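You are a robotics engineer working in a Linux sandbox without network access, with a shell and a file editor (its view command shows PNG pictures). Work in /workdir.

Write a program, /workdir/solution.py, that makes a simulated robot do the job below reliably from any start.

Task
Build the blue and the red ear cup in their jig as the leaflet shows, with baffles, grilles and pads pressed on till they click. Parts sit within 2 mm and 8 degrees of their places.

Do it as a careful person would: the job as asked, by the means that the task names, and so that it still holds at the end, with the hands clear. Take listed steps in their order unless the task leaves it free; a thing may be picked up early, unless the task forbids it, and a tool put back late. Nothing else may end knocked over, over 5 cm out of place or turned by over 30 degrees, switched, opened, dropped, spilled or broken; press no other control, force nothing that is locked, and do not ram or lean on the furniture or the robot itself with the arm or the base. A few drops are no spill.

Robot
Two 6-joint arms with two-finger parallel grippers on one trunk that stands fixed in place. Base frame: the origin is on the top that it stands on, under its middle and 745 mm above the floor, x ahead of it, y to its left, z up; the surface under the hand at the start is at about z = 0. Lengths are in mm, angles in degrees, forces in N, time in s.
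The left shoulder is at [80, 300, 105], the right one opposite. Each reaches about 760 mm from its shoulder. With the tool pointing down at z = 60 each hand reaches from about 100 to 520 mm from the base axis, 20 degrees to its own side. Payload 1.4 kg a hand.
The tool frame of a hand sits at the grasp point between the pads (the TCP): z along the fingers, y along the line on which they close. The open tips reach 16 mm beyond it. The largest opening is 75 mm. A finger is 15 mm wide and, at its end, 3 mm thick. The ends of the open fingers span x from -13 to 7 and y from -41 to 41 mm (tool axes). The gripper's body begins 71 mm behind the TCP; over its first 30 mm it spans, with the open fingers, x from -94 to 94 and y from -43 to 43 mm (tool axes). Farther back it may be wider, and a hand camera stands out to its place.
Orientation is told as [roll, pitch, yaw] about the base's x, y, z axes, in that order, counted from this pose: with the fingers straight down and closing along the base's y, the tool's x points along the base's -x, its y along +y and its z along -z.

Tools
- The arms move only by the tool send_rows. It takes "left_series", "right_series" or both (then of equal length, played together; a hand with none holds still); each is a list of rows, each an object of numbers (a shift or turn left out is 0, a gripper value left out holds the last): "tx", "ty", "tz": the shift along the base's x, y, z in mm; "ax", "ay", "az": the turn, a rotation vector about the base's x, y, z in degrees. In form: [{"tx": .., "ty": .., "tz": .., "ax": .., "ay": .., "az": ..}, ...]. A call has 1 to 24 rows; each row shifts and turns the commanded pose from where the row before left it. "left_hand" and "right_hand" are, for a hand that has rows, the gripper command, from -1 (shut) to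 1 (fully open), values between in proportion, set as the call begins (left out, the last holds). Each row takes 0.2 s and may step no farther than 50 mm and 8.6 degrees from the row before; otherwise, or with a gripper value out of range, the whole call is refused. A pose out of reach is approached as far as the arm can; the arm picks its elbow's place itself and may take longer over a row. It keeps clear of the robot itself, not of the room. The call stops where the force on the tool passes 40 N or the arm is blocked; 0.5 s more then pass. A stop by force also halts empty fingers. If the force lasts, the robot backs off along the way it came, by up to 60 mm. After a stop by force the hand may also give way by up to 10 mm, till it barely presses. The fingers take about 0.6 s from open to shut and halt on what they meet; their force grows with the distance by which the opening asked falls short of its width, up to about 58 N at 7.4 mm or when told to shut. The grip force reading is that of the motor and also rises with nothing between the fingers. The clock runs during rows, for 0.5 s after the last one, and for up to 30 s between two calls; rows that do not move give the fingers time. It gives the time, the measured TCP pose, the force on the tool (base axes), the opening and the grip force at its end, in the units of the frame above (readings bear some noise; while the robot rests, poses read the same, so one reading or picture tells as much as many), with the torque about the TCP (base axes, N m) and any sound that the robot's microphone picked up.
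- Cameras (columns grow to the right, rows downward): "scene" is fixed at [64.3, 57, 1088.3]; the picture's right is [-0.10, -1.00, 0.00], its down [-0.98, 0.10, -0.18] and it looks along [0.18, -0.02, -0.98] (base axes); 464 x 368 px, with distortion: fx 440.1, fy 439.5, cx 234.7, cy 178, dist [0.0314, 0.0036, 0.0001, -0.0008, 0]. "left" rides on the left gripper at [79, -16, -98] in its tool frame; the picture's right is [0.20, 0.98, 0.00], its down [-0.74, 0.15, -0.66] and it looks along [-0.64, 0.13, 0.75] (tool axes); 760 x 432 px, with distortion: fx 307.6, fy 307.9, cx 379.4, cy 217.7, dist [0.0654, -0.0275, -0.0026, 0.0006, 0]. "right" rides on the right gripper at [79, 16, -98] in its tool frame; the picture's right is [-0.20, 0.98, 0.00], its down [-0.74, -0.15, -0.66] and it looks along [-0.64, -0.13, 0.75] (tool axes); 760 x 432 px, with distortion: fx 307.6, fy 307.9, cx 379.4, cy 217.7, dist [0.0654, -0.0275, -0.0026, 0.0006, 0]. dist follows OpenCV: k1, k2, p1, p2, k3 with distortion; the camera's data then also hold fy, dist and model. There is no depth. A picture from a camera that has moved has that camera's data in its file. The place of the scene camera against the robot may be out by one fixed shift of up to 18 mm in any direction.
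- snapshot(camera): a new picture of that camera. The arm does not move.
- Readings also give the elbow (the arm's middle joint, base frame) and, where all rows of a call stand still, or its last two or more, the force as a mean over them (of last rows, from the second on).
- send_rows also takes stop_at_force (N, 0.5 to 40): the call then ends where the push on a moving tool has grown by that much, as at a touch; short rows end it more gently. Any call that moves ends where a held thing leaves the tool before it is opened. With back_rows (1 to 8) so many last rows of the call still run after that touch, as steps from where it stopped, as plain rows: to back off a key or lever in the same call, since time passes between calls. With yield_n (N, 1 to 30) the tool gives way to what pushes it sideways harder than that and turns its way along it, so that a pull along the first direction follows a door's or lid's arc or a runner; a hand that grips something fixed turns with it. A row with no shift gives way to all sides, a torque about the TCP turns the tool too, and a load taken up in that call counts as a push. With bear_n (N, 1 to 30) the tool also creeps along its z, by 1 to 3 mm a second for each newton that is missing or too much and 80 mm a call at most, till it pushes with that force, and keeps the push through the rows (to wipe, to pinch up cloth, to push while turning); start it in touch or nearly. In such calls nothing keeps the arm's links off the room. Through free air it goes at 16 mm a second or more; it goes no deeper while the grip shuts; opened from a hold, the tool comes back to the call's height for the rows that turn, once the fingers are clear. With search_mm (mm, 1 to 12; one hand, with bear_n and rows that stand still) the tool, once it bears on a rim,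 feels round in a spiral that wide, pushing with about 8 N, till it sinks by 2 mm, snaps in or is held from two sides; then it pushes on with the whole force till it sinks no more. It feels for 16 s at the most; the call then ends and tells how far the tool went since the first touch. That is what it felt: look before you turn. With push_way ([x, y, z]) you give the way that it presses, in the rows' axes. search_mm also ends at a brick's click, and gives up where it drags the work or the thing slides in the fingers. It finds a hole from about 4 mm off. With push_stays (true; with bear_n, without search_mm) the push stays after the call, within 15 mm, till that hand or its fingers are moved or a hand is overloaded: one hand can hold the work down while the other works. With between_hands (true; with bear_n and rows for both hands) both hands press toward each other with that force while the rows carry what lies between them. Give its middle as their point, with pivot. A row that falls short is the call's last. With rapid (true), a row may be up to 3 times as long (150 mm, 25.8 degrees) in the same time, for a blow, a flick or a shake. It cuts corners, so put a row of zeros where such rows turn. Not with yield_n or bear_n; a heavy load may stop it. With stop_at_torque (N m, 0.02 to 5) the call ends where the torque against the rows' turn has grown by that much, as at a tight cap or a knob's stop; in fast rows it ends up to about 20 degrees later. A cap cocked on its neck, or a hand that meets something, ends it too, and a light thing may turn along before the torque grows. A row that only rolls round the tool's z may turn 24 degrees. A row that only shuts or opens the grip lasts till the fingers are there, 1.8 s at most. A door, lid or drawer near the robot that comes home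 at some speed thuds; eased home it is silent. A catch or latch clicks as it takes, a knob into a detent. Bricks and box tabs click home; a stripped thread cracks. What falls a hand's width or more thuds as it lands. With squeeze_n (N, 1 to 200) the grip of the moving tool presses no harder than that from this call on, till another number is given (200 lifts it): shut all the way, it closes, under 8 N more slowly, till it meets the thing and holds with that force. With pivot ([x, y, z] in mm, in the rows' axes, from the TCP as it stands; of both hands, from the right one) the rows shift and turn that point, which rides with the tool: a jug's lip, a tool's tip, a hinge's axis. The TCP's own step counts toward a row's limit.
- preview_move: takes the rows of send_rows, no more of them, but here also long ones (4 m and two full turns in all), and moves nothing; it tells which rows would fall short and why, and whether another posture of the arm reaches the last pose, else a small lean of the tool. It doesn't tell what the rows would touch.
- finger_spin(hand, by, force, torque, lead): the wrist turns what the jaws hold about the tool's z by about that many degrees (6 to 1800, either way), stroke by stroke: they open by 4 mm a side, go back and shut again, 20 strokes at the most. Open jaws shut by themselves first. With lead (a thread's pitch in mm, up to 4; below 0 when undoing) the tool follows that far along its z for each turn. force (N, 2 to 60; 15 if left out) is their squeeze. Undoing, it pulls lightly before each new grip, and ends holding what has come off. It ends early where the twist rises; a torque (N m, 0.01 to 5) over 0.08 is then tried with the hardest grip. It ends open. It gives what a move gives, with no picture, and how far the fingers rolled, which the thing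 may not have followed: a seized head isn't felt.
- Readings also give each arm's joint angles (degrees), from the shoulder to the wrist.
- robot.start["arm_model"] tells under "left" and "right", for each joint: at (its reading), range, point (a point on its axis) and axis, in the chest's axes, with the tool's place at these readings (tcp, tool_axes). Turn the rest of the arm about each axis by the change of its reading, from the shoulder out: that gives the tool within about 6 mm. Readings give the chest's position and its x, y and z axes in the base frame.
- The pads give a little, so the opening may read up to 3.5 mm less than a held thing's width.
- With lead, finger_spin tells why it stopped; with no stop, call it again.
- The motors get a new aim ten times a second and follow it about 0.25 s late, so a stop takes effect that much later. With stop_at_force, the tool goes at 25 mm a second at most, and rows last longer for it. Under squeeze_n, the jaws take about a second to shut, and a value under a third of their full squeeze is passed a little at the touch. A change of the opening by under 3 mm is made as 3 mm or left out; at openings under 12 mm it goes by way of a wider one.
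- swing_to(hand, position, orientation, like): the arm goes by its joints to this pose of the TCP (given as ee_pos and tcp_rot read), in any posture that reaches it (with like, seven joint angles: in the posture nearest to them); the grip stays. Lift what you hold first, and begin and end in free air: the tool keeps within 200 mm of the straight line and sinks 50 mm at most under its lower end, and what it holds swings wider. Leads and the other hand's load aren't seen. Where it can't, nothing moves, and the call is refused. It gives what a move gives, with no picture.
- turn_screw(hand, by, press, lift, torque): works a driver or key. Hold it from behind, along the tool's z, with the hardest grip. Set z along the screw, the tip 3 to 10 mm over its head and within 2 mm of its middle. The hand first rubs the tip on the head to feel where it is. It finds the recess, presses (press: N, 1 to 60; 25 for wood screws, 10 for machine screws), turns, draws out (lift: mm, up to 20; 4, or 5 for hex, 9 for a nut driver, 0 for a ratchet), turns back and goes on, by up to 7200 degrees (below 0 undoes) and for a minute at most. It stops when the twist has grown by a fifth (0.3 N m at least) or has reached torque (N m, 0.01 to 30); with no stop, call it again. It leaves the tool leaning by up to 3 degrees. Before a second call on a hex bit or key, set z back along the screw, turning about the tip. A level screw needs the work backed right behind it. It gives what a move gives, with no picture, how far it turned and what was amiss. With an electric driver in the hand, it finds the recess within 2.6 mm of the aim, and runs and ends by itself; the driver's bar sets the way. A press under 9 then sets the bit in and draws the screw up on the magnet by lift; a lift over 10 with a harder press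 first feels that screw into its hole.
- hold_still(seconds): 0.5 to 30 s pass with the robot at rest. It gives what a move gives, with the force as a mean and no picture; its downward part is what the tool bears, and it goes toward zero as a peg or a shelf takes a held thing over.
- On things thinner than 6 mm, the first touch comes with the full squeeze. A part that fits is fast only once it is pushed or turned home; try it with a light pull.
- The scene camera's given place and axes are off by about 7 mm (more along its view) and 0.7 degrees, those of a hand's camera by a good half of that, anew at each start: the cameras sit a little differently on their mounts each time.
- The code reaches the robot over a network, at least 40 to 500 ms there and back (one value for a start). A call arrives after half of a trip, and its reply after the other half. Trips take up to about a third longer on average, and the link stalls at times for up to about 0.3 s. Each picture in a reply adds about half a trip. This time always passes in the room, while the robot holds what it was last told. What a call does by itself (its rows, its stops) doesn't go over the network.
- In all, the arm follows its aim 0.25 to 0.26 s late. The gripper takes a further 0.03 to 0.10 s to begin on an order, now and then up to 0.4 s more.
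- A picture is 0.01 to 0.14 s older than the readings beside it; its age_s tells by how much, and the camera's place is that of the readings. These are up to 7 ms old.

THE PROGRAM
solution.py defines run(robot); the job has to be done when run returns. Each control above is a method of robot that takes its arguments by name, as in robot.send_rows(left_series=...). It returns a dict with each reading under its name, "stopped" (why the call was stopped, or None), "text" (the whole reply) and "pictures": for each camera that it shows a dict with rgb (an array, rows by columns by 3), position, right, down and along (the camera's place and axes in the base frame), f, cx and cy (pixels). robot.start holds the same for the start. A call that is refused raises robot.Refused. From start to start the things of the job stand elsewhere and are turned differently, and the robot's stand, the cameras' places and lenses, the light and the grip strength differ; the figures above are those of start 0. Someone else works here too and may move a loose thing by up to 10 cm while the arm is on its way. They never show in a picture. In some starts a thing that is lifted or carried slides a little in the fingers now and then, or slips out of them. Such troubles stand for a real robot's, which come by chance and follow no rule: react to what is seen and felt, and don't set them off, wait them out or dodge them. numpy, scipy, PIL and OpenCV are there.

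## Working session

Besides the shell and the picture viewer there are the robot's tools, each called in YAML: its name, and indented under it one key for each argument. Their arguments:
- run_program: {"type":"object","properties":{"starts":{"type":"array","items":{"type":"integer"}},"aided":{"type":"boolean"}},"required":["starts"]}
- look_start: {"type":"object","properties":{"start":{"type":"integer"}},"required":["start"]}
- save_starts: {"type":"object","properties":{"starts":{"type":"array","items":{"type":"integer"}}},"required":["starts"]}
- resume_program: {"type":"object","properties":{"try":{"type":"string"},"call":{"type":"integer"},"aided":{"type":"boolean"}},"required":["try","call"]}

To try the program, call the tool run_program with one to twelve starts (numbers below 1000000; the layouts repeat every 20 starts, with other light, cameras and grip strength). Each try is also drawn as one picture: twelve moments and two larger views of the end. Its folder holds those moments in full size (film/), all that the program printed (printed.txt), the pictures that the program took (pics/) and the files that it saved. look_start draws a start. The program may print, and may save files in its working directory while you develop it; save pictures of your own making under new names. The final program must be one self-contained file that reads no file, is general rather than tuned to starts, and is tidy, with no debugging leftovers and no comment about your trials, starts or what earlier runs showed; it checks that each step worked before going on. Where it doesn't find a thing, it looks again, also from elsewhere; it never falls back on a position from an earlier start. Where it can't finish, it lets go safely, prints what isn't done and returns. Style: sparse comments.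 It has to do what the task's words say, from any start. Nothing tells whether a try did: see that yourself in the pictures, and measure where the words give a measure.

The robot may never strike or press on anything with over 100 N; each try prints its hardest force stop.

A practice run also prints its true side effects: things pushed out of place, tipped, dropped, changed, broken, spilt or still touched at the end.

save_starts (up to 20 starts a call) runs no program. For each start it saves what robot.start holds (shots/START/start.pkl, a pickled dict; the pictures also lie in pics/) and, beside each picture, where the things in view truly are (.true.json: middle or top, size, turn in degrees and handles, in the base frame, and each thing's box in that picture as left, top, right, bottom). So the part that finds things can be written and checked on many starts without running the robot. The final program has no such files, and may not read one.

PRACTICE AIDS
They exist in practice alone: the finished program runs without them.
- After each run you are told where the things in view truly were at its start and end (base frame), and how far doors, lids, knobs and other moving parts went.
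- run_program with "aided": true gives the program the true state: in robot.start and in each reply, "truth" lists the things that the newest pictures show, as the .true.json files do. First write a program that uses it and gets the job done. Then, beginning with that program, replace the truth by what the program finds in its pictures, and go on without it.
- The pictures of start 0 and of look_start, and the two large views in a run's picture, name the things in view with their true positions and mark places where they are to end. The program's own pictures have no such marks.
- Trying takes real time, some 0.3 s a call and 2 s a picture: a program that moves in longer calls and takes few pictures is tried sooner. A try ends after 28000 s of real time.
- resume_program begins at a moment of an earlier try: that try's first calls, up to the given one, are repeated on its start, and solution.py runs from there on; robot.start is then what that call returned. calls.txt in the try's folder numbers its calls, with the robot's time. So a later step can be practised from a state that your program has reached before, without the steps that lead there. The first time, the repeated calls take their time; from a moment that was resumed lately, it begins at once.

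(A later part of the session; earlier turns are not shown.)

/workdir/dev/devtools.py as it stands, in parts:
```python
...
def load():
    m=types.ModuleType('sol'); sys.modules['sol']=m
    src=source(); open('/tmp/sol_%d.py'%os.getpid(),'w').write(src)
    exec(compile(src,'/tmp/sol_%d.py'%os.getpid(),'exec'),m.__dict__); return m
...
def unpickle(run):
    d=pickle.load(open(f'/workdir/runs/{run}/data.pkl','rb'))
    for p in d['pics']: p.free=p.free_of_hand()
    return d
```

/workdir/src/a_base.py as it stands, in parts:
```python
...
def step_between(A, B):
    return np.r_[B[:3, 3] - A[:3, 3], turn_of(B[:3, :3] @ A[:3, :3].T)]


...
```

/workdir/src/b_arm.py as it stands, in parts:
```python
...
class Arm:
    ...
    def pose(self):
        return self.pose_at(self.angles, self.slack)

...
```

```bash
cd /workdir; ls; wc -l src/*.py dev/*.py; cat solution.py; cat dev/devtools.py
```

```text
dev
pics
runs
shots
solution.py
src
start0
   97 src/a_base.py
  238 src/b_arm.py
  147 src/c_pic.py
  113 src/d_jig.py
  102 src/e_survey.py
   19 dev/cam.py
   34 dev/devtools.py
   38 dev/errfit.py
   67 dev/fingfit.py
   81 dev/jigba.py
   17 dev/jigerr.py
   74 dev/kin.py
 1027 total
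import sys; sys.path.insert(0,'/workdir/dev')
import devtools, traceback
def run(robot):
    m=devtools.load(); rec=devtools.Rec(m,robot)
    b=m.Bench(robot)
    try:
        b.park(b.arms[1])
        for arm in b.arms:
            b.get_bearings(arm)
            b.pictures+=b.look_round(arm)
            rec('errors',arm.errors,b.jig[:3,3],m.turn_of(b.jig[:3,:3]))
    except Exception: rec('EXC',traceback.format_exc())
    rec.save(b)
import numpy as np, pickle, time, glob, os, sys, types
def source(dev=True):
    s=''.join(open(f).read() for f in sorted(glob.glob('/workdir/src/[a-z]_*.py')))
    if not dev: s=''.join(l for l in s.splitlines(True) if not l.rstrip().endswith('# DEV'))
    return s
def load():
    m=types.ModuleType('sol'); sys.modules['sol']=m
    src=source(); open('/tmp/sol_%d.py'%os.getpid(),'w').write(src)
    exec(compile(src,'/tmp/sol_%d.py'%os.getpid(),'exec'),m.__dict__); return m
class Rec:
    def __init__(s,m,robot):
        s.m=m; s.robot=robot; s.f=open('log.txt','w',buffering=1); s.t0=time.time(); s.pics=[]; s.sends=[]; m.trace=s; s.n=0; s.truth=None
        np.set_printoptions(precision=2,suppress=True,linewidth=220)
    def __call__(s,kind,*a):
        if kind=='picture':
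            p,d=a; p.index=len(s.pics); s.pics.append(p); s.f.write(f'  pic {p.index} {p.arm.side}\n'); return
        if kind=='send':
            arm,aims,before,r,o=a; s.n+=1
            ex=[l for l in r['text'].split('\n') if not l.startswith(('left_','right_','chest','time_s')) and 'joints allow' not in l]
            s.truth=r.get('truth',s.truth)
            s.sends.append((arm.side,aims[-1],before,arm.angles,arm.force,arm.moment,r['time_s']))
            T=arm.pose
            s.f.write(f"    {r['time_s']:.0f}s {arm.side[0]} n{len(aims)} tip {(T[:3,3]+16*T[:3,2]).round(1)} F {arm.force} gap {arm.gap} {o if o else ''} {ex if ex else ''}\n"); return
        s.f.write(f'[{time.time()-s.t0:.0f}] '+kind+' '+' '.join(str(x) for x in a)+'\n')
    def save(s,bench,**more):
        for a in bench.arms: a.robot=None
        r=bench.robot; bench.robot=None
        for p in s.pics:
            for k in('free','cache'): p.__dict__.pop(k,None)
        pickle.dump(dict(bench=bench,pics=s.pics,sends=s.sends,start={k:v for k,v in s.robot.start.items()},**more),open('data.pkl','wb'))
def unpickle(run):
    d=pickle.load(open(f'/workdir/runs/{run}/data.pkl','rb'))
    for p in d['pics']: p.free=p.free_of_hand()
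    return d
```

```bash
cd /workdir; cat src/a_base.py src/b_arm.py
```

```text
"""Builds the blue and the red ear cup in their jig, in the order of the leaflet."""
import cv2
import numpy as np
from scipy.ndimage import gaussian_filter1d
from scipy.spatial.transform import Rotation

X, Y, Z = np.eye(3)


class Trouble(Exception):
    """A step went wrong, but can be tried again."""


def trace(*what):  # DEV
    pass  # DEV


def unit(v):
    return v / (np.linalg.norm(v, axis=-1, keepdims=True) + 1e-12)


def turn(degrees):
    return cv2.Rodrigues(np.radians(np.asarray(degrees, float)))[0]


def turn_of(R):
    return Rotation.from_matrix(R).as_rotvec(degrees=True)


def frame(R=None, p=(0, 0, 0)):
    T = np.eye(4)
    T[:3, 3] = p
    if R is not None:
        T[:3, :3] = R
    return T


def inverse(T):
    return frame(T[:3, :3].T, -T[:3, :3].T @ T[:3, 3])


def apply(T, points):
    return np.asarray(points) @ T[:3, :3].T + T[:3, 3]


def shifted(T, v):
    return frame(T[:3, :3], T[:3, 3] + v)


def nudged(T, step):
    """T shifted by step[:3] and turned about its own origin by step[3:]."""
    return frame(turn(step[3:]) @ T[:3, :3], T[:3, 3] + step[:3])


def step_between(A, B):
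    return np.r_[B[:3, 3] - A[:3, 3], turn_of(B[:3, :3] @ A[:3, :3].T)]


def angle_between(a, b):
    return np.degrees(np.arccos(np.clip(unit(a) @ unit(b), -1, 1)))


def turn_onto(a, b):
    axis = np.cross(a, b)
    return turn(unit(axis if np.linalg.norm(axis) > 1e-9 else X) * angle_between(a, b))


def nearest_rotation(M):
    u, _, v = np.linalg.svd(np.array(M, float))
    return u @ v


def hand_axes(heading, lean=0.0):
    """Fingers down, the camera facing the heading, the tips leaning that way."""
    return turn(Z * heading) @ turn(-Y * lean) @ np.diag([-1.0, 1.0, -1.0])


def ramp(value, low, high):
    return np.clip((value - low) / (high - low), 0, 1)


def ring(radius, z=0.0, count=48):
    a = np.arange(count) * 2 * np.pi / count
    return np.c_[radius * np.cos(a), radius * np.sin(a), np.full(count, float(z))]


def spread(corners, counts, inset=0.08):
    """Points and directions along a chain of straight edges."""
    corners = np.array(corners, float)
    points, ways = [], []
    for a, b, count in zip(corners, corners[1:], counts):
        t = inset + (1 - 2 * inset) * (np.arange(count) + 0.5) / count
        points.append(a + t[:, None] * (b - a))
        ways.append(np.tile(unit(b - a), (count, 1)))
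    return np.vstack(points), np.vstack(ways)


# ---------------------------------------------------------------- arms

JOINTS = [0, 1, 3, 4, 5, 6]
FRICTION = np.array([0.42, 1.1, 0.85, 0.58, 0.62, 0.62])
SCATTER = np.array([0.12, 0.2, 0.2, 0.12, 0.12, 0.15])
BACKLASH = np.array([0.17, 0.05, 0.01, 0.11, 0.12, 0.06])
FULL_GAP = 75.0
TIP = 16.0
# Spread of an arm's unknown errors: joint zeros, backlash, sag, tool and foot (shift, turn).
ERROR_SPREAD = np.r_[[3.0] * 6, 0.06, 0.03, 0.02, 0.05, 0.05, 0.04, 0.6, 0.6,
                     [0.8] * 3, [0.4] * 3, [1.5] * 3, 0.5, 0.5, 0.01]


class Arm:
    """One arm: its readings, its true pose as calibrated, and moves that allow for its friction."""

    def __init__(self, robot, side):
        self.robot, self.side = robot, side
        self.sign = 1 if side == "left" else -1
        start = robot.start
        model = start["arm_model"][side]
        chest = np.array(start["chest position"]) * Z
        self.zero = np.array(model["at"])[JOINTS]
        self.limits = np.array(model["range"])[JOINTS].T
        self.pivots = np.array(model["point"])[JOINTS] + chest
        self.axes = unit(np.array(model["axis"])[JOINTS])
        self.rest = frame(nearest_rotation(np.array(model["tool_axes"]).T), model["tcp"] + chest)
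        self.foot = self.pivots[0] * [1, 1, 0]
        self.given_mount = inverse(self.rest) @ camera_frame(start["pictures"][side])
        self.mount = self.given_mount.copy()
        self.errors = np.zeros(len(ERROR_SPREAD))
        self.local = np.eye(4)
        self.lead = np.array([-FRICTION, FRICTION])
        self.slack = np.zeros(6)
        self.angles = self.zero.copy()
        self.read(start)
        self.aim = self.angles.copy()
        self.grip = None

    def chain(self, angles):
        """The tool's pose, its change per degree of each joint, and the joints' places."""
        R, t = np.eye(3), np.zeros(3)
        axes, pivots = np.empty((6, 3)), np.empty((6, 3))
        for i in range(6):
            axes[i], pivots[i] = R @ self.axes[i], R @ self.pivots[i] + t
            R = R @ turn(self.axes[i] * (angles[i] - self.zero[i]))
            t = pivots[i] - R @ self.pivots[i]
        T = frame(R, t) @ self.rest
        return T, np.vstack([np.radians(np.cross(axes, T[:3, 3] - pivots)).T, axes.T]), pivots

    def modelled(self, angles, slack, errors):
        T, _, pivots = self.chain(angles)
        reach = [np.linalg.norm((p - self.foot)[:2]) for p in (pivots[1], pivots[2], pivots[4])]
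        links = angles + errors[:6] - slack * (BACKLASH + errors[6:12])
        links[1:3] += errors[12:14] * [(reach[1] + 2 * reach[2] - 800) / 800, (reach[2] - reach[1] - 300) / 300]
        T = self.chain(links)[0] @ nudged(np.eye(4), errors[14:20])
        return nudged(frame(p=self.foot), errors[20:]) @ shifted(T, -self.foot)

    def pose_at(self, angles, slack=0.0):
        return self.local @ self.modelled(angles, slack, self.errors)

    @property
    def pose(self):
        return self.pose_at(self.angles, self.slack)

    def solve(self, target, angles=None):
        """Joint angles for a true pose, and their distance from the joints' ends (below 0: out of reach)."""
        angles = (self.angles if angles is None else angles).copy()
        weight = np.r_[1, 1, 1, 3, 3, 3]
        for _ in range(25):
            miss = step_between(self.pose_at(angles), target) * weight
            if np.abs(miss).max() < 0.03:
                return angles, min((angles - self.limits[0]).min(), (self.limits[1] - angles).min())
            J = self.chain(angles)[1] * weight[:, None]
            change = np.linalg.solve(J.T @ J + 0.01 * np.eye(6), J.T @ miss)
            angles += change * min(1, 30 / np.abs(change).max())
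        return angles, -99.0

    def follow(self, angles):
        self.slack = np.clip(self.slack + (angles - self.angles) / BACKLASH, -1, 1)
        self.angles = angles

    def refine(self, angles, seen, weight):
        for _ in range(2):
            T, J, _ = self.chain(angles)
            J = J * weight[:, None]
            angles = angles + np.linalg.solve(J.T @ J + 0.3 * np.eye(6), J.T @ (step_between(T, seen) * weight))
        return angles

    def read(self, reply, path=()):
        side = self.side
        R = Rotation.from_euler("xyz", reply[side + "_tcp_rot"], degrees=True).as_matrix() @ hand_axes(0)
        angles = self.refine(np.array(reply[side + "_joint angles"])[JOINTS],
                             frame(R, reply[side + "_ee_pos"]), np.ones(6))
        for via in path:
            self.follow(np.where(np.abs(via - angles) > 0.7, via, self.angles))
        self.follow(angles)
        self.gap = reply[side + "_finger_gap"]
        self.force = np.array(reply[side + "_contact_force"])
        self.moment = np.array(reply[side + "_moment"])

    def rows_to(self, aims):
        rows, T = [], self.chain(self.aim)[0]
        for aim in aims:
            following = self.chain(aim)[0]
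            step = step_between(T, following)
            count = int(max(np.linalg.norm(step[:3]) / 49, np.linalg.norm(step[3:]) / 8.5)) + 1
            rows += [dict(zip(("tx", "ty", "tz", "ax", "ay", "az"), map(float, step / count)))] * count
            T = following
        return rows

    def send(self, aims, path=(), gap=None, **options):
        """Commands these motor aims, one row each."""
        if gap is not None:
            options[self.side + "_hand"] = float(np.clip(2 * gap / FULL_GAP - 1, -1, 1))
        before = self.angles
        reply = self.robot.send_rows(**{self.side + "_series": self.rows_to(aims)}, **options)
        upset = reply["stopped"] or "out of reach" in reply["text"]
        self.read(reply, () if upset else path)
        self.aim = self.angles.copy() if upset else aims[-1].copy()
        trace("send", self, aims, before, reply, options)  # DEV
        return reply

    def aims_for(self, path, care=0.0):
        """Motor aims that lead each joint by its friction, so that it comes to rest on the path."""
        aims, last = [], self.angles
        way = np.zeros(6)
        for angles in path:
            way = np.where(np.abs(angles - last) > 0.02, np.sign(angles - last), way)
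            lead = np.where(way > 0, self.lead[1], np.where(way < 0, self.lead[0], self.lead.mean(0)))
            aim = angles + lead + way * (BACKLASH - care * SCATTER)
            aims.append(np.clip(aim, self.limits[0] + 0.3, self.limits[1] - 0.3))
            last = angles
        return aims, way

    def learn(self, before, way):
        lead = self.aim - self.angles
        for j in np.flatnonzero(way):
            k = int(way[j] > 0)
            slid = (self.angles[j] - before[j]) * way[j] > 0.1
            if abs(lead[j] - way[j] * FRICTION[j]) < 1.5 and (slid or (lead[j] - self.lead[k, j]) * way[j] > 0):
                self.lead[k, j] += 0.4 * (lead[j] - self.lead[k, j])

    def run(self, path, gap=None, rest=0, care=0.0, free=True, **options):
        """Follows a path of joint angles."""
        for i in range(0, len(path), 14):
            part = path[i:i + 14]
            aims, way = self.aims_for(part, care)
            aims += aims[-1:] * (rest if i + 14 >= len(path) else 0)
            before = self.angles if len(part) < 3 else part[-3]
            reply = self.send(aims, part, gap, **options)
            if reply["stopped"] or "out of reach" in reply["text"]:
                raise Trouble("the %s arm was stopped (%s)" % (self.side, reply["stopped"] or "out of reach"))
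            if free:
                self.learn(before, way)
        return reply

    def line(self, target, start=None, pace=30.0):
        """Joint angles along a straight line of the tool, or None where it leaves the arm's reach."""
        angles = self.angles if start is None else start
        begin = self.pose_at(angles)
        step = step_between(begin, target)
        count = int(max(np.linalg.norm(step[:3]) / pace, np.linalg.norm(step[3:]) / 6)) + 1
        path = []
        for i in range(count):
            angles, margin = self.solve(nudged(begin, step * (i + 1) / count), angles)
            if margin < 0:
                return None
            path.append(angles)
        return path

    def sweep(self, start, end):
        """Joint angles along an even turn of all joints."""
        fine = [self.chain(start + (end - start) * t)[0] for t in np.linspace(0, 1, 7)]
        steps = np.array([step_between(a, b) for a, b in zip(fine, fine[1:])])
        count = int(6 * max(np.linalg.norm(steps[:, :3], axis=1).max() / 38,
                            np.linalg.norm(steps[:, 3:], axis=1).max() / 7.3)) + 1
        return [start + (end - start) * (i + 1) / count for i in range(count)]

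    def allowed(self, path):
        """Whether the robot would follow this path without meeting itself."""
        rows = self.rows_to(path[::-(len(path) // 12 + 1)][::-1])
        if len(rows) > 24:
            poses = [self.chain(a)[0] for a in [self.aim] + path[::-(len(path) // 22 + 1)][::-1]]
            rows = [dict(zip(rows[0], map(float, step_between(a, b)))) for a, b in zip(poses, poses[1:])]
        return "every row is in reach" in self.robot.preview_move(**{self.side + "_series": rows})["text"]

    def move(self, target, pace=30.0, **options):
        path = self.line(target, pace=pace)
        if path is None:
            raise Trouble("the %s arm does not reach that far" % self.side)
        return self.run(path, **options)

    def settle(self, target, point=TIP * Z, across=0.5, along=0.8, tilt=1.5, tries=10):
        """Creeps till a point of the tool is where the target puts it; the wrist does the finest part."""
        tolerance = np.r_[across, across, along, tilt, tilt, 2 * tilt]
        offset = frame(p=point)
        boost = np.zeros(6)
        for attempt in range(tries + 1):
            now = self.pose @ offset
            miss = step_between(now, target @ offset) / tolerance
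            worst = max(np.hypot(*miss[:2]), abs(miss[2]), np.hypot(*miss[3:5]), abs(miss[5]))
            if worst < 1 or attempt == tries:
                break
            J = self.chain(self.angles)[1]
            J[:3] += np.radians(np.cross(J[3:].T, now[:3, :3] @ point)).T
            J /= tolerance[:, None]
            options = []
            for bits in range(1, 64):
                used = [j for j in range(6) if bits >> j & 1]
                change = np.zeros(6)
                change[used] = np.linalg.lstsq(J[:, used], miss, rcond=None)[0]
                cost = np.sum((J @ change - miss) ** 2) + 0.6 * np.sum((J[:, used] * SCATTER[used]) ** 2)
                options.append((cost, bits, change))
            change = min(options)[2]
            way, before = np.sign(change), self.angles
            lead = np.where(way > 0, self.lead[1], np.where(way < 0, self.lead[0], self.lead.mean(0)))
            boost = np.where(boost * way > 0, boost, 0)
            aim = before + change + (way - self.slack * np.abs(way)) * BACKLASH + lead - 0.6 * way * SCATTER + boost
            self.send([np.clip(aim, self.limits[0] + 0.3, self.limits[1] - 0.3)])
            self.learn(before, way)
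            stuck = (self.angles - before) * way < 0.4 * np.abs(change)
            boost = np.where(stuck, boost + 0.6 * way * SCATTER, 0)
        trace("settle", self.side, attempt, (miss * tolerance).round(2))  # DEV
        return worst

    def fingers(self, gap, **options):
        """Opens or shuts the hand, the joints at ease where they stand."""
        return self.send([self.angles + self.lead.mean(0)] * 2, gap=gap, **options)

    def look(self):
        data = self.robot.snapshot(camera=self.side)["pictures"][self.side]
        self.follow(self.refine(self.angles, camera_frame(data) @ inverse(self.given_mount), np.r_[1, 1, 1, 8, 8, 8]))
        picture = Picture(data, self)
        trace("picture", picture, data)  # DEV
        return picture
```

```bash
cd /workdir; cat src/c_pic.py src/d_jig.py src/e_survey.py
```

```text
# ---------------------------------------------------------------- pictures

# A finger's outline in the tool's frame, y counted outward from its pad.
FINGER = np.array([[6.1, 20.6, -43], [6, 7.6, -11.5], [6, 2.8, TIP], [6, 0.2, TIP], [-6.5, -0.2, TIP],
                   [-46.7, 1.8, -30]])
FINGER_ROOT = np.array([[6.1, 24, -58], [6.1, 2, -58], [-30, 24, -58], [-70, 3, -50], [-46.7, 12, -30], [-6.5, 2.8, TIP]])


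def camera_frame(data):
    return frame(nearest_rotation(np.array([data["right"], data["down"], data["along"]]).T), data["position"])


def finger_points(shape, gap, side):
    return (shape + Y * (gap if gap > 0.5 else -2.2) / 2) * [1, side, 1]


class Picture:
    """A hand camera's picture with the arm's state when it was taken."""

    def __init__(self, data, arm):
        self.arm, self.raw = arm, np.ascontiguousarray(data["rgb"])
        self.focus, self.centre = np.array([data["f"], data["fy"]]), np.array([data["cx"], data["cy"]])
        self.lens = np.array(data["dist"], float)
        self.angles, self.slack, self.gap = arm.angles.copy(), arm.slack.copy(), arm.gap
        self.gains = np.ones(3, np.float32)
        self.jig_view = None
        self.update()

    def update(self):
        self.tool = self.arm.pose_at(self.angles, self.slack)
        self.pose = self.tool @ self.arm.mount
        self.free = self.free_of_hand()

    def pixels(self, seen):
        """Pixels of points given in the camera's frame."""
        depth = np.maximum(seen[..., 2], 1e-3)
        x, y = seen[..., 0] / depth, seen[..., 1] / depth
        r = np.minimum(x * x + y * y, 2.6)
        k1, k2, p1, p2, k3 = self.lens
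        g = 1 + r * (k1 + r * (k2 + r * k3))
        bent = np.stack([x * g + 2 * p1 * x * y + p2 * (r + 2 * x * x),
                         y * g + p1 * (r + 2 * y * y) + 2 * p2 * x * y], -1)
        return np.clip(bent * self.focus + self.centre, -9000, 9000)

    def project(self, points):
        return self.pixels((points - self.pose[:3, 3]) @ self.pose[:3, :3])

    def on_level(self, pixels, z):
        K = np.array([[self.focus[0], 0, self.centre[0]], [0, self.focus[1], self.centre[1]], [0, 0, 1]])
        flat = cv2.undistortPoints(np.array(pixels, float).reshape(-1, 1, 2), K, self.lens)[:, 0]
        rays = np.c_[flat, np.ones(len(flat))] @ self.pose[:3, :3].T
        return self.pose[:3, 3] + rays * ((z - self.pose[2, 3]) / np.minimum(rays[:, 2], -1e-3))[:, None]

    def free_of_hand(self):
        mask = np.ones(self.raw.shape[:2], np.uint8)
        to_camera = inverse(self.arm.mount)
        for side in (1, -1):
            corners = finger_points(np.vstack([FINGER, FINGER_ROOT]), self.gap, side)
            for piece in (corners[[1, 2, 3, 4, 5, 11]], corners[[0, 1, 3, 5, 6, 7, 8, 9]]):
                outline = cv2.convexHull(np.int32(self.pixels(apply(to_camera, piece)) * 8))
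                cv2.fillConvexPoly(mask, outline, 0, cv2.LINE_8, 3)
        mask[-90:, 60:-60] = 0
        mask[:2] = mask[-2:] = mask[:, :2] = mask[:, -2:] = 0
        return cv2.erode(mask, np.ones((5, 5), np.uint8))

    def sample(self, image, pixels, how=cv2.INTER_LINEAR):
        flat = np.float32(pixels).reshape(-1, 2)
        padded = np.zeros((-(-max(len(flat), 1) // 256) * 256, 2), np.float32)
        padded[:len(flat)] = flat
        values = cv2.remap(image, padded.reshape(-1, 256, 2), None, how)
        return values.reshape((-1,) + image.shape[2:])[:len(flat)].reshape(pixels.shape[:-1] + image.shape[2:])

    def colours(self, pixels):
        return self.sample(self.raw, pixels) * self.gains

    def shows(self, pixels):
        return self.sample(self.free, pixels, cv2.INTER_NEAREST) > 0

    def across_edges(self, pixels, normals, reach):
        """Colours along short lines across edges, with their rates of change."""
        steps = np.arange(-reach - 2.5, reach + 2.51, 0.5)
        line = pixels[:, None] + steps[:, None] * normals[:, None]
        along = normals[:, None, ::-1] * [0.8, -0.8]
        colour = sum(np.float32(self.sample(self.raw, line + k * along, cv2.INTER_CUBIC)) for k in (-1, 0, 1))
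        colour *= self.gains / 3
        return steps, colour, gaussian_filter1d(colour, 1.3, axis=1, order=1) * 2


def best_edges(steps, strength, trust=1.0):
    """Offset and strength of the best edge on each line."""
    reach = steps[-1] - 2.5
    inner = strength[:, 1:-1]
    peaks = np.zeros_like(strength)
    peaks[:, 1:-1] = inner * ((inner >= strength[:, :-2]) & (inner >= strength[:, 2:]))
    peaks = np.maximum(peaks, 0) * trust * (np.abs(steps) <= reach)
    k = np.clip(np.argmax(np.sqrt(peaks) * np.exp(-0.35 * (steps / reach) ** 2), 1), 1, len(steps) - 2)
    rows = np.arange(len(k))
    a, b, c = strength[rows, k - 1], strength[rows, k], strength[rows, k + 1]
    return steps[k] + np.clip(0.25 * (a - c) / np.minimum(a - 2 * b + c, -1e-6), -0.5, 0.5), peaks[rows, k]


def edge_normals(project, points, ways, inward):
    """Pixels of edge points, and the unit normals there that point to the inner side."""
    pixels = project(points)
    normals = unit(project(points + 0.1 * ways) - pixels)[:, ::-1] * [-1, 1]
    side = np.sign(np.sum((project(points + 0.1 * inward) - pixels) * normals, 1))
    return pixels, normals * side[:, None]


def fit_pose(pose, misses, scale, prior, spread_of_prior):
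    """Robust least squares on misses(pose), in pixels; gives the pose and its information matrix."""
    stiffness = np.diag(1 / np.asarray(spread_of_prior, float) ** 2) if np.ndim(spread_of_prior) == 1 else spread_of_prior
    for _ in range(3):
        miss = misses(pose)
        J = np.array([(misses(nudged(pose, 0.02 * e)) - miss) / 0.02 for e in np.eye(6)]).T
        weight = 1 / (1 + (miss / scale) ** 2) ** 2 / (2 * scale) ** 2
        information = J.T @ (J * weight[:, None])
        pose = nudged(pose, np.linalg.solve(information + stiffness,
                                            stiffness @ step_between(pose, prior) - J.T @ (weight * miss)))
    return pose, information


def find_camera_mount(arm, pictures):
    """Fits the camera's place on the hand to the outline of the open fingers."""
    mean = Picture.__new__(Picture)
    mean.__dict__.update(pictures[0].__dict__, raw=np.mean([np.float32(p.raw) for p in pictures], 0))
    points, ways, inward = [], [], []
    for side in (1, -1):
        corners = finger_points(FINGER, np.median([p.gap for p in pictures]), side)
        p, w = spread(corners, (16, 12, 3, 5, 24), 0.15)
        points.append(p), ways.append(w), inward.append(corners[[1, 3, 5]].mean(0) - p)
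    points, ways, inward = np.vstack(points), np.vstack(ways), np.vstack(inward)
    tool = given = inverse(arm.given_mount)
    for reach in (32, 20, 10, 5, 3, 2, 2):
        pixels, normals = edge_normals(lambda p: mean.pixels(apply(tool, p)), points, ways, inward)
        steps, colour, change = mean.across_edges(pixels, normals, reach)
        offset, strength = best_edges(steps, -change[..., 1] / (colour[..., 1] + 15))
        good = strength > 0.03
        found = pixels + offset[:, None] * normals
        tool, _ = fit_pose(tool, lambda T: np.sum((mean.pixels(apply(T, points)) - found) * normals, 1)[good],
                           reach / 3, given, [8, 8, 8, 0.25, 0.25, 0.25])
    trace("mount", arm.side, (inverse(tool) - arm.given_mount)[:3, 3].round(1), np.mean(good & (np.abs(offset) < 1)).round(2))  # DEV
    if np.mean(good & (np.abs(offset) < 1)) < 0.6:
        raise Trouble("the %s fingers were not made out" % arm.side)
    arm.mount = inverse(tool)


# ---------------------------------------------------------------- the jig

JIG_TOP = 8.0
JIG_HALF = np.array([49.4, 104.2])
NEST_Y = {"blue": 52.0, "red": -52.0}
NEST_OUTER, NEST_INNER, NEST_HEIGHT = 32.0, 27.7, 6.5
LABEL_X, LABEL_HALF = (-47.3, -34.1), 17.0


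def jig_edges():
    """Points, directions and kinds (0 plate, 1 label, 2 and 3 a nest's outer and inner rim) of the jig's edges."""
    x, y = JIG_HALF
    pieces = [spread([(x, y, 0), (-x, y, 0), (-x, -y, 0), (x, -y, 0), (x, y, 0)], (20, 40, 20, 40), 0.04) + (0,)]
    for middle in NEST_Y.values():
        (near, far), low, high = LABEL_X, middle - LABEL_HALF, middle + LABEL_HALF
        pieces.append(spread([(near, low, 0), (far, low, 0), (far, high, 0), (near, high, 0)], (4, 10, 4), 0.15) + (1,))
        for kind, radius, way in ((2, NEST_OUTER, 1), (3, NEST_INNER, -1)):
            pieces.append((ring(radius, NEST_HEIGHT) + middle * Y, way * np.cross(Z, ring(1)), kind))
    return (np.vstack([p[0] for p in pieces]), np.vstack([p[1] for p in pieces]),
            np.concatenate([np.full(len(p[0]), p[2]) for p in pieces]))


JIG_EDGES = jig_edges()


def spot_jig(picture):
    """A first guess at the jig's pose: a pale plate with a blue and a red label, on the green top."""
    cell = 3.0
    xs, ys = np.arange(60, 560, cell), np.arange(-400, 400, cell)
    pixels = picture.project(np.stack(np.broadcast_arrays(xs[:, None], ys, JIG_TOP), -1))
    colour, shown = picture.colours(pixels) + 4, picture.shows(pixels)
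    r, g, b = np.moveaxis(colour / colour.sum(-1, keepdims=True), -1, 0)
    layers = [np.float32(layer * shown) for layer in (
        (np.ptp([r, g, b], axis=0) < 0.09) & (colour.mean(-1) > 75), g - r > 0.12, b - r > 0.22, r - g > 0.25)]
    layers[1] *= g > b
    layers[2] *= b > g
    u, v = np.meshgrid(np.arange(-26, 27) * cell, np.arange(-44, 45) * cell, indexing="ij")
    best = (0, None)
    for yaw in range(-15, 16, 3):
        x, y = apply(frame(turn(-Z * yaw)), np.stack([u, v, 0 * u], -1)).transpose(2, 0, 1)[:2]
        outside = np.maximum(np.abs(x) - JIG_HALF[0], np.abs(y) - JIG_HALF[1])
        labels = [(np.abs(x - np.mean(LABEL_X)) < 9) & (np.abs(y - middle) < 20) for middle in NEST_Y.values()]
        masks = [outside < 0, (outside > 0) & (outside < 20)] + labels
        score = 1
        for layer, mask in zip(layers, masks):
            score = score * (0.1 + cv2.filter2D(layer, -1, np.float32(mask / mask.sum()), borderType=cv2.BORDER_CONSTANT))
        i, j = np.unravel_index(np.argmax(score), score.shape)
        if score[i, j] > best[0]:
            best = (score[i, j], frame(turn(Z * yaw), (xs[i], ys[j], JIG_TOP)))
    return best


def fit_jig(picture, guess, reaches, leeway, hidden=None):
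    """The jig's pose as this picture sees it, its information matrix, and how many edge points agree."""
    points, ways, kinds = JIG_EDGES
    pose = guess
    for reach in reaches:
        pixels, normals = edge_normals(lambda p: picture.project(apply(pose, p)), points, ways, np.cross(Z, ways))
        steps, colour, change = picture.across_edges(pixels, normals, reach)
        kind = kinds[:, None]
        strength = np.where(kind == 0, change[..., ::2].mean(-1), np.where(kind == 1, -change[..., 1], change.mean(-1)))
        outer, inner = np.roll(colour, 5, 1), np.roll(colour, -5, 1)
        pale = np.where(kind == 1, outer.min(-1) / (outer.max(-1) + 1), inner.min(-1) / (inner.max(-1) + 1))
        green = ramp((outer[..., 1] - outer[..., 0]) / (outer.sum(-1) + 10), 0.0, 0.06)
        offset, strength = best_edges(steps, strength, ramp(pale, 0.55, 0.75) * np.where(kind == 0, 0.3 + 0.7 * green, 1))
        found = pixels + offset[:, None] * normals
        shown = picture.shows(pixels) & picture.shows(found) & ((kinds < 2) | (reach < 6))
        if hidden is not None:
            shown &= ~hidden(apply(pose, points))
        good = shown & (strength > 4)
        if good.sum() < 30:
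            return guess, np.zeros((6, 6)), 0, 0.0

        def misses(T):
            return np.sum((picture.project(apply(T, points[good])) - found[good]) * normals[good], 1)

        pose, information = fit_pose(pose, misses, max(reach / 3, 0.6), guess, leeway)
    agreeing = int(np.sum(np.abs(misses(pose)) < 0.6))
    return pose, information, agreeing, agreeing / shown.sum()


def calibrate(arms, pictures, jig):
    """Fits the arms' errors and the jig's place to all views of the jig; gives the jig's pose."""
    count = len(ERROR_SPREAD)
    views = [p for p in pictures if p.jig_view is not None]
    stiffness = np.diag(np.r_[np.tile(1 / ERROR_SPREAD ** 2, len(arms)), 1e-6, 1e-6, 1e-4])
    for _ in range(4):
        A = stiffness.copy()
        b = -stiffness @ np.concatenate([arm.errors for arm in arms] + [np.zeros(3)])
        for picture in views:
            arm, (seen, information) = picture.arm, picture.jig_view

            def misses(errors):
                return step_between(jig, arm.modelled(picture.angles, picture.slack, errors) @ arm.mount @ seen)

            miss = misses(arm.errors)
            J = np.zeros((6, len(b)))
            first = count * arms.index(arm)
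            J[:, first:first + count] = np.array([misses(arm.errors + 0.02 * e) - miss for e in np.eye(count)]).T / 0.02
            J[[0, 1, 5], [-3, -2, -1]] = -1
            weight = np.linalg.inv(np.linalg.inv(information + 1e-4 * np.eye(6)) + np.diag([0.1] * 3 + [0.01] * 3))
            weight /= max(1, np.sqrt(miss @ weight @ miss) / 4)
            A += J.T @ weight @ J
            b -= J.T @ weight @ miss
        change = np.linalg.solve(A, b)
        for i, arm in enumerate(arms):
            arm.errors = arm.errors + change[count * i:count * (i + 1)]
        jig = nudged(jig, np.r_[change[-3:-1], 0, 0, 0, change[-1]])
    for picture in pictures:
        picture.update()
    return jig


# ---------------------------------------------------------------- looking round

# Places to look from, for the left arm: distance and bearing from its foot, height, the hand's turn, its lean.
OVERVIEW = [(300, -25, 185, -10, 10), (250, -50, 175, 0, 6), (290, -35, 170, -35, 6), (330, -15, 165, -50, 8)]
ROUND = [(260, -40, 150, -85, 0), (200, -65, 150, -10, 0), (190, -25, 150, 0, 0), (190, 15, 150, 0, 0),
         (200, 55, 150, 0, 0), (270, 40, 150, 75, 0), (330, 30, 165, 0, 8), (350, 0, 165, 0, 10),
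         (350, -25, 165, 20, 10), (350, -45, 165, 25, 10), (300, 5, 150, -80, 0), (300, -10, 150, 80, 0)]
PARKING = (260, 25, 150, 0, 3)
# Views of the jig for the calibration: the hand's offset along its heading, height, turn and lean.
JIG_VIEWS = [(30, 110, 0, 0), (40, 130, 50, 4), (-20, 90, 10, 22), (40, 130, -50, 4), (30, 150, -15, 18), (10, 85, 80, 0)]


class Bench:
    """The two arms and what is known about the things before them."""

    def __init__(self, robot):
        self.robot = robot
        self.arms = [Arm(robot, side) for side in ("left", "right")]
        self.jig = None
        self.pictures = []

    def other(self, arm):
        return self.arms[1 - self.arms.index(arm)]

    def station(self, arm, distance, bearing, height, twist, lean):
        way = turn(Z * bearing * arm.sign)
        return frame(way @ turn(-Y * lean) @ hand_axes(twist * arm.sign), arm.foot + way @ [distance, 0, height])

    def swing(self, arm, target, **options):
        """Goes by the joints to a pose well above the top; False if the robot can't."""
        angles, margin = arm.solve(target, self.posture_for(arm, target))
        if margin < 1.5:
            return False
        path = arm.sweep(arm.angles, angles)
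        if not arm.allowed(path):
            trace("refused", arm.side, target[:3, 3].round())  # DEV
            return False
        arm.run(path, **options)
        return True

    def posture_for(self, arm, target):
        out = target[:3, 3] - arm.foot
        bearing = np.degrees(np.arctan2(out[1], out[0]))
        heading = np.degrees(np.arctan2(-target[0, 1], target[1, 1]))
        twist = (heading - bearing + 180) % 360 - 180
        return np.array([bearing * arm.axes[0, 2], 25, 85, 65, 90, twist * np.sign(arm.axes[5, 2])])

    def park(self, arm):
        self.swing(arm, self.station(arm, *PARKING))

    def view_jig(self, picture, rough):
        """Measures the jig in a picture, for the calibration."""
        if rough:
            score, guess = spot_jig(picture)
            if score < 0.04:
                return None
            pose, information, count, share = fit_jig(picture, guess, (12, 8, 5, 3, 2, 2), [20, 20, 20, 5, 5, 5])
        else:
            pose, information, count, share = fit_jig(picture, self.jig, (8, 5, 3, 2, 2), [5, 5, 5, 1.5, 1.5, 1.5])
        trace("jig", picture.arm.side, rough, count, round(share, 2), pose[:3, 3].round(1), turn_of(pose[:3, :3]).round(1))  # DEV
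        if count < 90 or share < 0.45:
            return None
        picture.jig_view = (inverse(picture.pose) @ pose, information)
        return pose

    def get_bearings(self, arm):
        """Finds the fingers and the jig with this arm's camera and calibrates the arm."""
        taken, found = [], None
        for station in OVERVIEW:
            if self.swing(arm, self.station(arm, *station), gap=FULL_GAP, rest=2):
                taken.append(arm.look())
        find_camera_mount(arm, taken)
        for picture in taken:
            picture.update()
            pose = self.view_jig(picture, True)
            found = found if pose is None else pose
        if found is None:
            raise Trouble("the jig was not found")
        if self.jig is None:
            self.jig = frame(turn(Z * turn_of(found[:3, :3])[2]), np.r_[found[:2, 3], JIG_TOP])
        self.pictures += taken
        self.jig = calibrate(self.arms, self.pictures, self.jig)
        out = self.jig[:3, 3] - arm.foot
        bearing = np.degrees(np.arctan2(out[1], out[0])) * arm.sign
        for ahead, height, twist, lean in JIG_VIEWS:
            place = self.jig[:3, 3] + turn(Z * (bearing + twist) * arm.sign) @ (ahead * X) - arm.foot
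            distance = min(np.hypot(*place[:2]), 400)
            station = (distance, np.degrees(np.arctan2(place[1], place[0])) * arm.sign, height, twist, lean)
            if any(self.swing(arm, self.station(arm, *station[:4], lean + more), gap=0, rest=2) for more in (0, 8, 16)):
                self.pictures.append(arm.look())
                self.view_jig(self.pictures[-1], False) is None and self.view_jig(self.pictures[-1], True)
                self.jig = calibrate(self.arms, self.pictures, self.jig)

    def look_round(self, arm):
        taken = []
        for station in ROUND:
            if self.swing(arm, self.station(arm, *station), gap=0, rest=2):
                taken.append(arm.look())
        self.park(arm)
        return taken
```

```bash
cd /workdir; ls runs; grep -v '^    \|^  pic' runs/011_start0/log.txt | cut -c1-260
```

```text
002_start1
003_start0
004_start0
005_start0
006_start0
006_start4
007_start4
008_start4
009_start4
010_start4
011_start0
[6] mount left [ 5.1 -0.4 -1.3] 1.0
[7] jig left True 305 0.88 [314.4 -55.4  18.3] [-2.8 -4.6  0.6]
[7] jig left True 238 0.87 [313.5 -50.5  11.6] [-2.1 -4.4  0.7]
[9] jig left False 231 0.85 [276.2 -35.8  15.2] [-0.7 -0.3  2.2]
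[11] jig left False 233 0.91 [277.4 -38.3   9.2] [ 0.3 -0.1  0.2]
[13] jig left False 306 0.96 [278.3 -41.3  10.6] [-0.4 -0.3  0.4]
[15] jig left False 176 0.8 [274.7 -39.5   6. ] [-0.5  0.4  0.7]
[17] jig left False 156 0.87 [278.  -34.5   7.9] [-0.4  0.1  1.5]
[20] jig left False 276 0.95 [275.8 -31.6   6.8] [ 0.6 -0.1  1.6]
[43] errors [-0.41  0.59  1.69  4.44 -0.83 -0.12 -0.02 -0.    0.05  0.01 -0.05 -0.01  0.2   1.45  0.57  0.17 -1.52 -0.18 -0.1  -0.03  0.    0.   -1.16  0.29 -1.38  0.  ] [274.53 -36.46   8.  ] [0. 0. 1.]
[49] mount right [-6.3 -5.6  3.1] 1.0
[50] jig right True 334 0.97 [297.3 -48.5   1.2] [-2.   1.8  0.6]
[50] jig right True 249 0.87 [293.7 -47.4   2.4] [-1.9  2.5  0.6]
[50] jig right True 288 0.88 [289.1 -42.2   3.9] [-1.2  3.3  0.8]
[52] jig right False 187 0.93 [292.1 -23.7  10.4] [0.2 0.2 3.6]
[55] jig right False 144 0.85 [288.7 -21.9   8.2] [0.1 0.5 3.8]
[57] jig right False 254 0.87 [289.6 -20.4   8.3] [ 0.1 -0.1  3.9]
[59] jig right False 158 0.91 [290.3 -20.7   7. ] [0.4 0.  3.6]
[62] jig right False 102 0.94 [290.6 -21.9   8.7] [ 0.1 -0.1  3.7]
[65] jig right False 198 0.84 [289.4 -21.9   7.7] [-0.1  0.2  3.5]
[91] errors [ 3.32  0.09 -0.32 -2.26 -0.72  0.44 -0.04  0.01  0.01 -0.05 -0.03 -0.    0.16  0.83  0.08  0.33 -0.84  0.22 -0.17 -0.05 -0.14 -3.68  0.44 -0.43 -0.63  0.  ] [289.76 -21.71   8.  ] [0.   0.   3.67]
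```

```bash
cd /workdir; cat > dev/t1.py <<'E'
import sys; sys.path.insert(0,'/workdir/dev')
import devtools, numpy as np, time
np.set_printoptions(precision=2,suppress=True,linewidth=220)
m=devtools.load(); d=devtools.unpickle('011_start0'); b=d['bench']
print(d['start'].keys())
for a in b.arms: print(a.side,a.errors, a.foot, a.pivots, a.axes)
for p in b.pictures:
    if p.jig_view is not None:
        print(p.index,p.arm.side,m.step_between(b.jig,p.pose@p.jig_view[0]), np.sqrt(np.diag(np.linalg.inv(p.jig_view[1]))))
for t in d['start'].get('truth',[]): print(t)
E
python3 dev/t1.py
```

```text
dict_keys(['stopped', 'text', 'time_s', 'left_ee_pos', 'left_tcp_rot', 'left_contact_force', 'left_moment', 'left_finger_gap', 'left_grip_force', 'left_joint angles', 'left_elbow', 'right_ee_pos', 'right_tcp_rot', 'right_contact_force', 'right_moment', 'right_finger_gap', 'right_grip_force', 'right_joint angles', 'right_elbow', 'chest position', 'chest axes', 'pictures', 'arm_model'])
left [-3.03  0.49  1.83  4.44 -0.73 -0.08 -0.02 -0.01  0.05 -0.01 -0.05 -0.01  0.34  1.53  0.47  0.23 -1.51 -0.16 -0.11 -0.04  0.14  3.68 -1.38  0.25 -1.36  0.  ] [ 60. 300.   0.] [[ 60.  300.   64.1]
 [ 80.  299.8 105. ]
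 [192.1 298.5 344. ]
 [444.3 295.8 345.2]
 [482.9 295.4 270.8]
 [443.  295.4 236. ]] [[ 0.    0.   -1.  ]
 [ 0.01  1.    0.  ]
 [ 0.01  1.    0.  ]
 [ 0.01  1.    0.  ]
 [ 1.   -0.01 -0.01]
 [ 0.01  0.01  1.  ]]
right [ 3.32  0.09 -0.32 -2.26 -0.72  0.44 -0.04  0.01  0.01 -0.05 -0.03 -0.    0.16  0.83  0.08  0.33 -0.84  0.22 -0.17 -0.05 -0.14 -3.68  0.44 -0.43 -0.63  0.  ] [  60. -300.    0.] [[  60.  -300.    64.1]
 [  80.  -299.8  105. ]
 [ 194.8 -298.8  342.8]
 [ 446.3 -296.7  361.7]
 [ 484.2 -296.4  286.9]
 [ 443.9 -296.5  252.4]] [[ 0.    0.    1.  ]
 [-0.01  1.    0.  ]
 [-0.01  1.    0.  ]
 [-0.01  1.    0.  ]
 [-1.   -0.01  0.02]
 [-0.02  0.01 -1.  ]]
0 left [ 0.32 -1.44 -0.9  -0.17  0.23 -0.11] [0.17 0.59 0.56 0.17 0.34 0.1 ]
3 left [-0.35 -1.27 -1.64 -0.18  0.68  0.03] [0.17 1.29 0.98 0.21 0.44 0.15]
4 left [0.29 1.   0.31 0.04 0.14 0.16] [0.12 0.12 0.3  0.19 0.38 0.1 ]
5 left [ 0.1  -0.69  0.93  0.01 -0.05 -0.02] [0.12 0.11 0.24 0.19 0.34 0.11]
6 left [-0.31 -0.52 -0.07 -0.14 -0.06 -0.15] [0.15 0.1  0.2  0.12 0.18 0.11]
7 left [-0.11 -0.23 -1.2  -0.25  0.18 -0.09] [0.14 0.27 0.67 0.33 0.53 0.15]
8 left [ 0.81 -0.55 -0.12 -0.28  0.05 -0.  ] [0.4  0.52 0.92 0.37 0.49 0.31]
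9 left [-0.38  0.47 -0.54  0.33 -0.03  0.09] [0.09 0.09 0.19 0.15 0.28 0.08]
23 right [ 0.08 -0.18  0.01 -0.06 -0.13 -0.07] [0.32 0.21 0.56 0.26 0.31 0.16]
24 right [ 0.06 -0.38 -0.03 -0.1   0.12 -0.06] [0.13 0.29 0.55 0.26 0.44 0.12]
25 right [-0.36  0.47 -0.31 -0.03  0.26  0.13] [0.13 0.45 0.49 0.16 0.33 0.09]
26 right [ 0.44 -0.74  0.11  0.02  0.1  -0.15] [0.22 0.18 0.56 0.33 0.37 0.17]
27 right [0.09 0.19 0.13 0.06 0.24 0.02] [0.17 0.18 0.54 0.3  0.59 0.15]
28 right [-0.45  0.66  0.03  0.08 -0.06  0.15] [0.15 0.1  0.2  0.14 0.18 0.11]
29 right [-0.19  0.37 -1.05  0.32  0.09 -0.1 ] [0.28 0.27 0.86 0.45 0.61 0.3 ]
30 right [ 0.39  0.02  0.54  0.03 -0.07  0.05] [0.59 0.54 1.23 0.59 0.63 0.42]
31 right [-0.11 -0.02 -0.16 -0.08  0.18 -0.13] [0.18 0.15 0.41 0.23 0.35 0.15]
```

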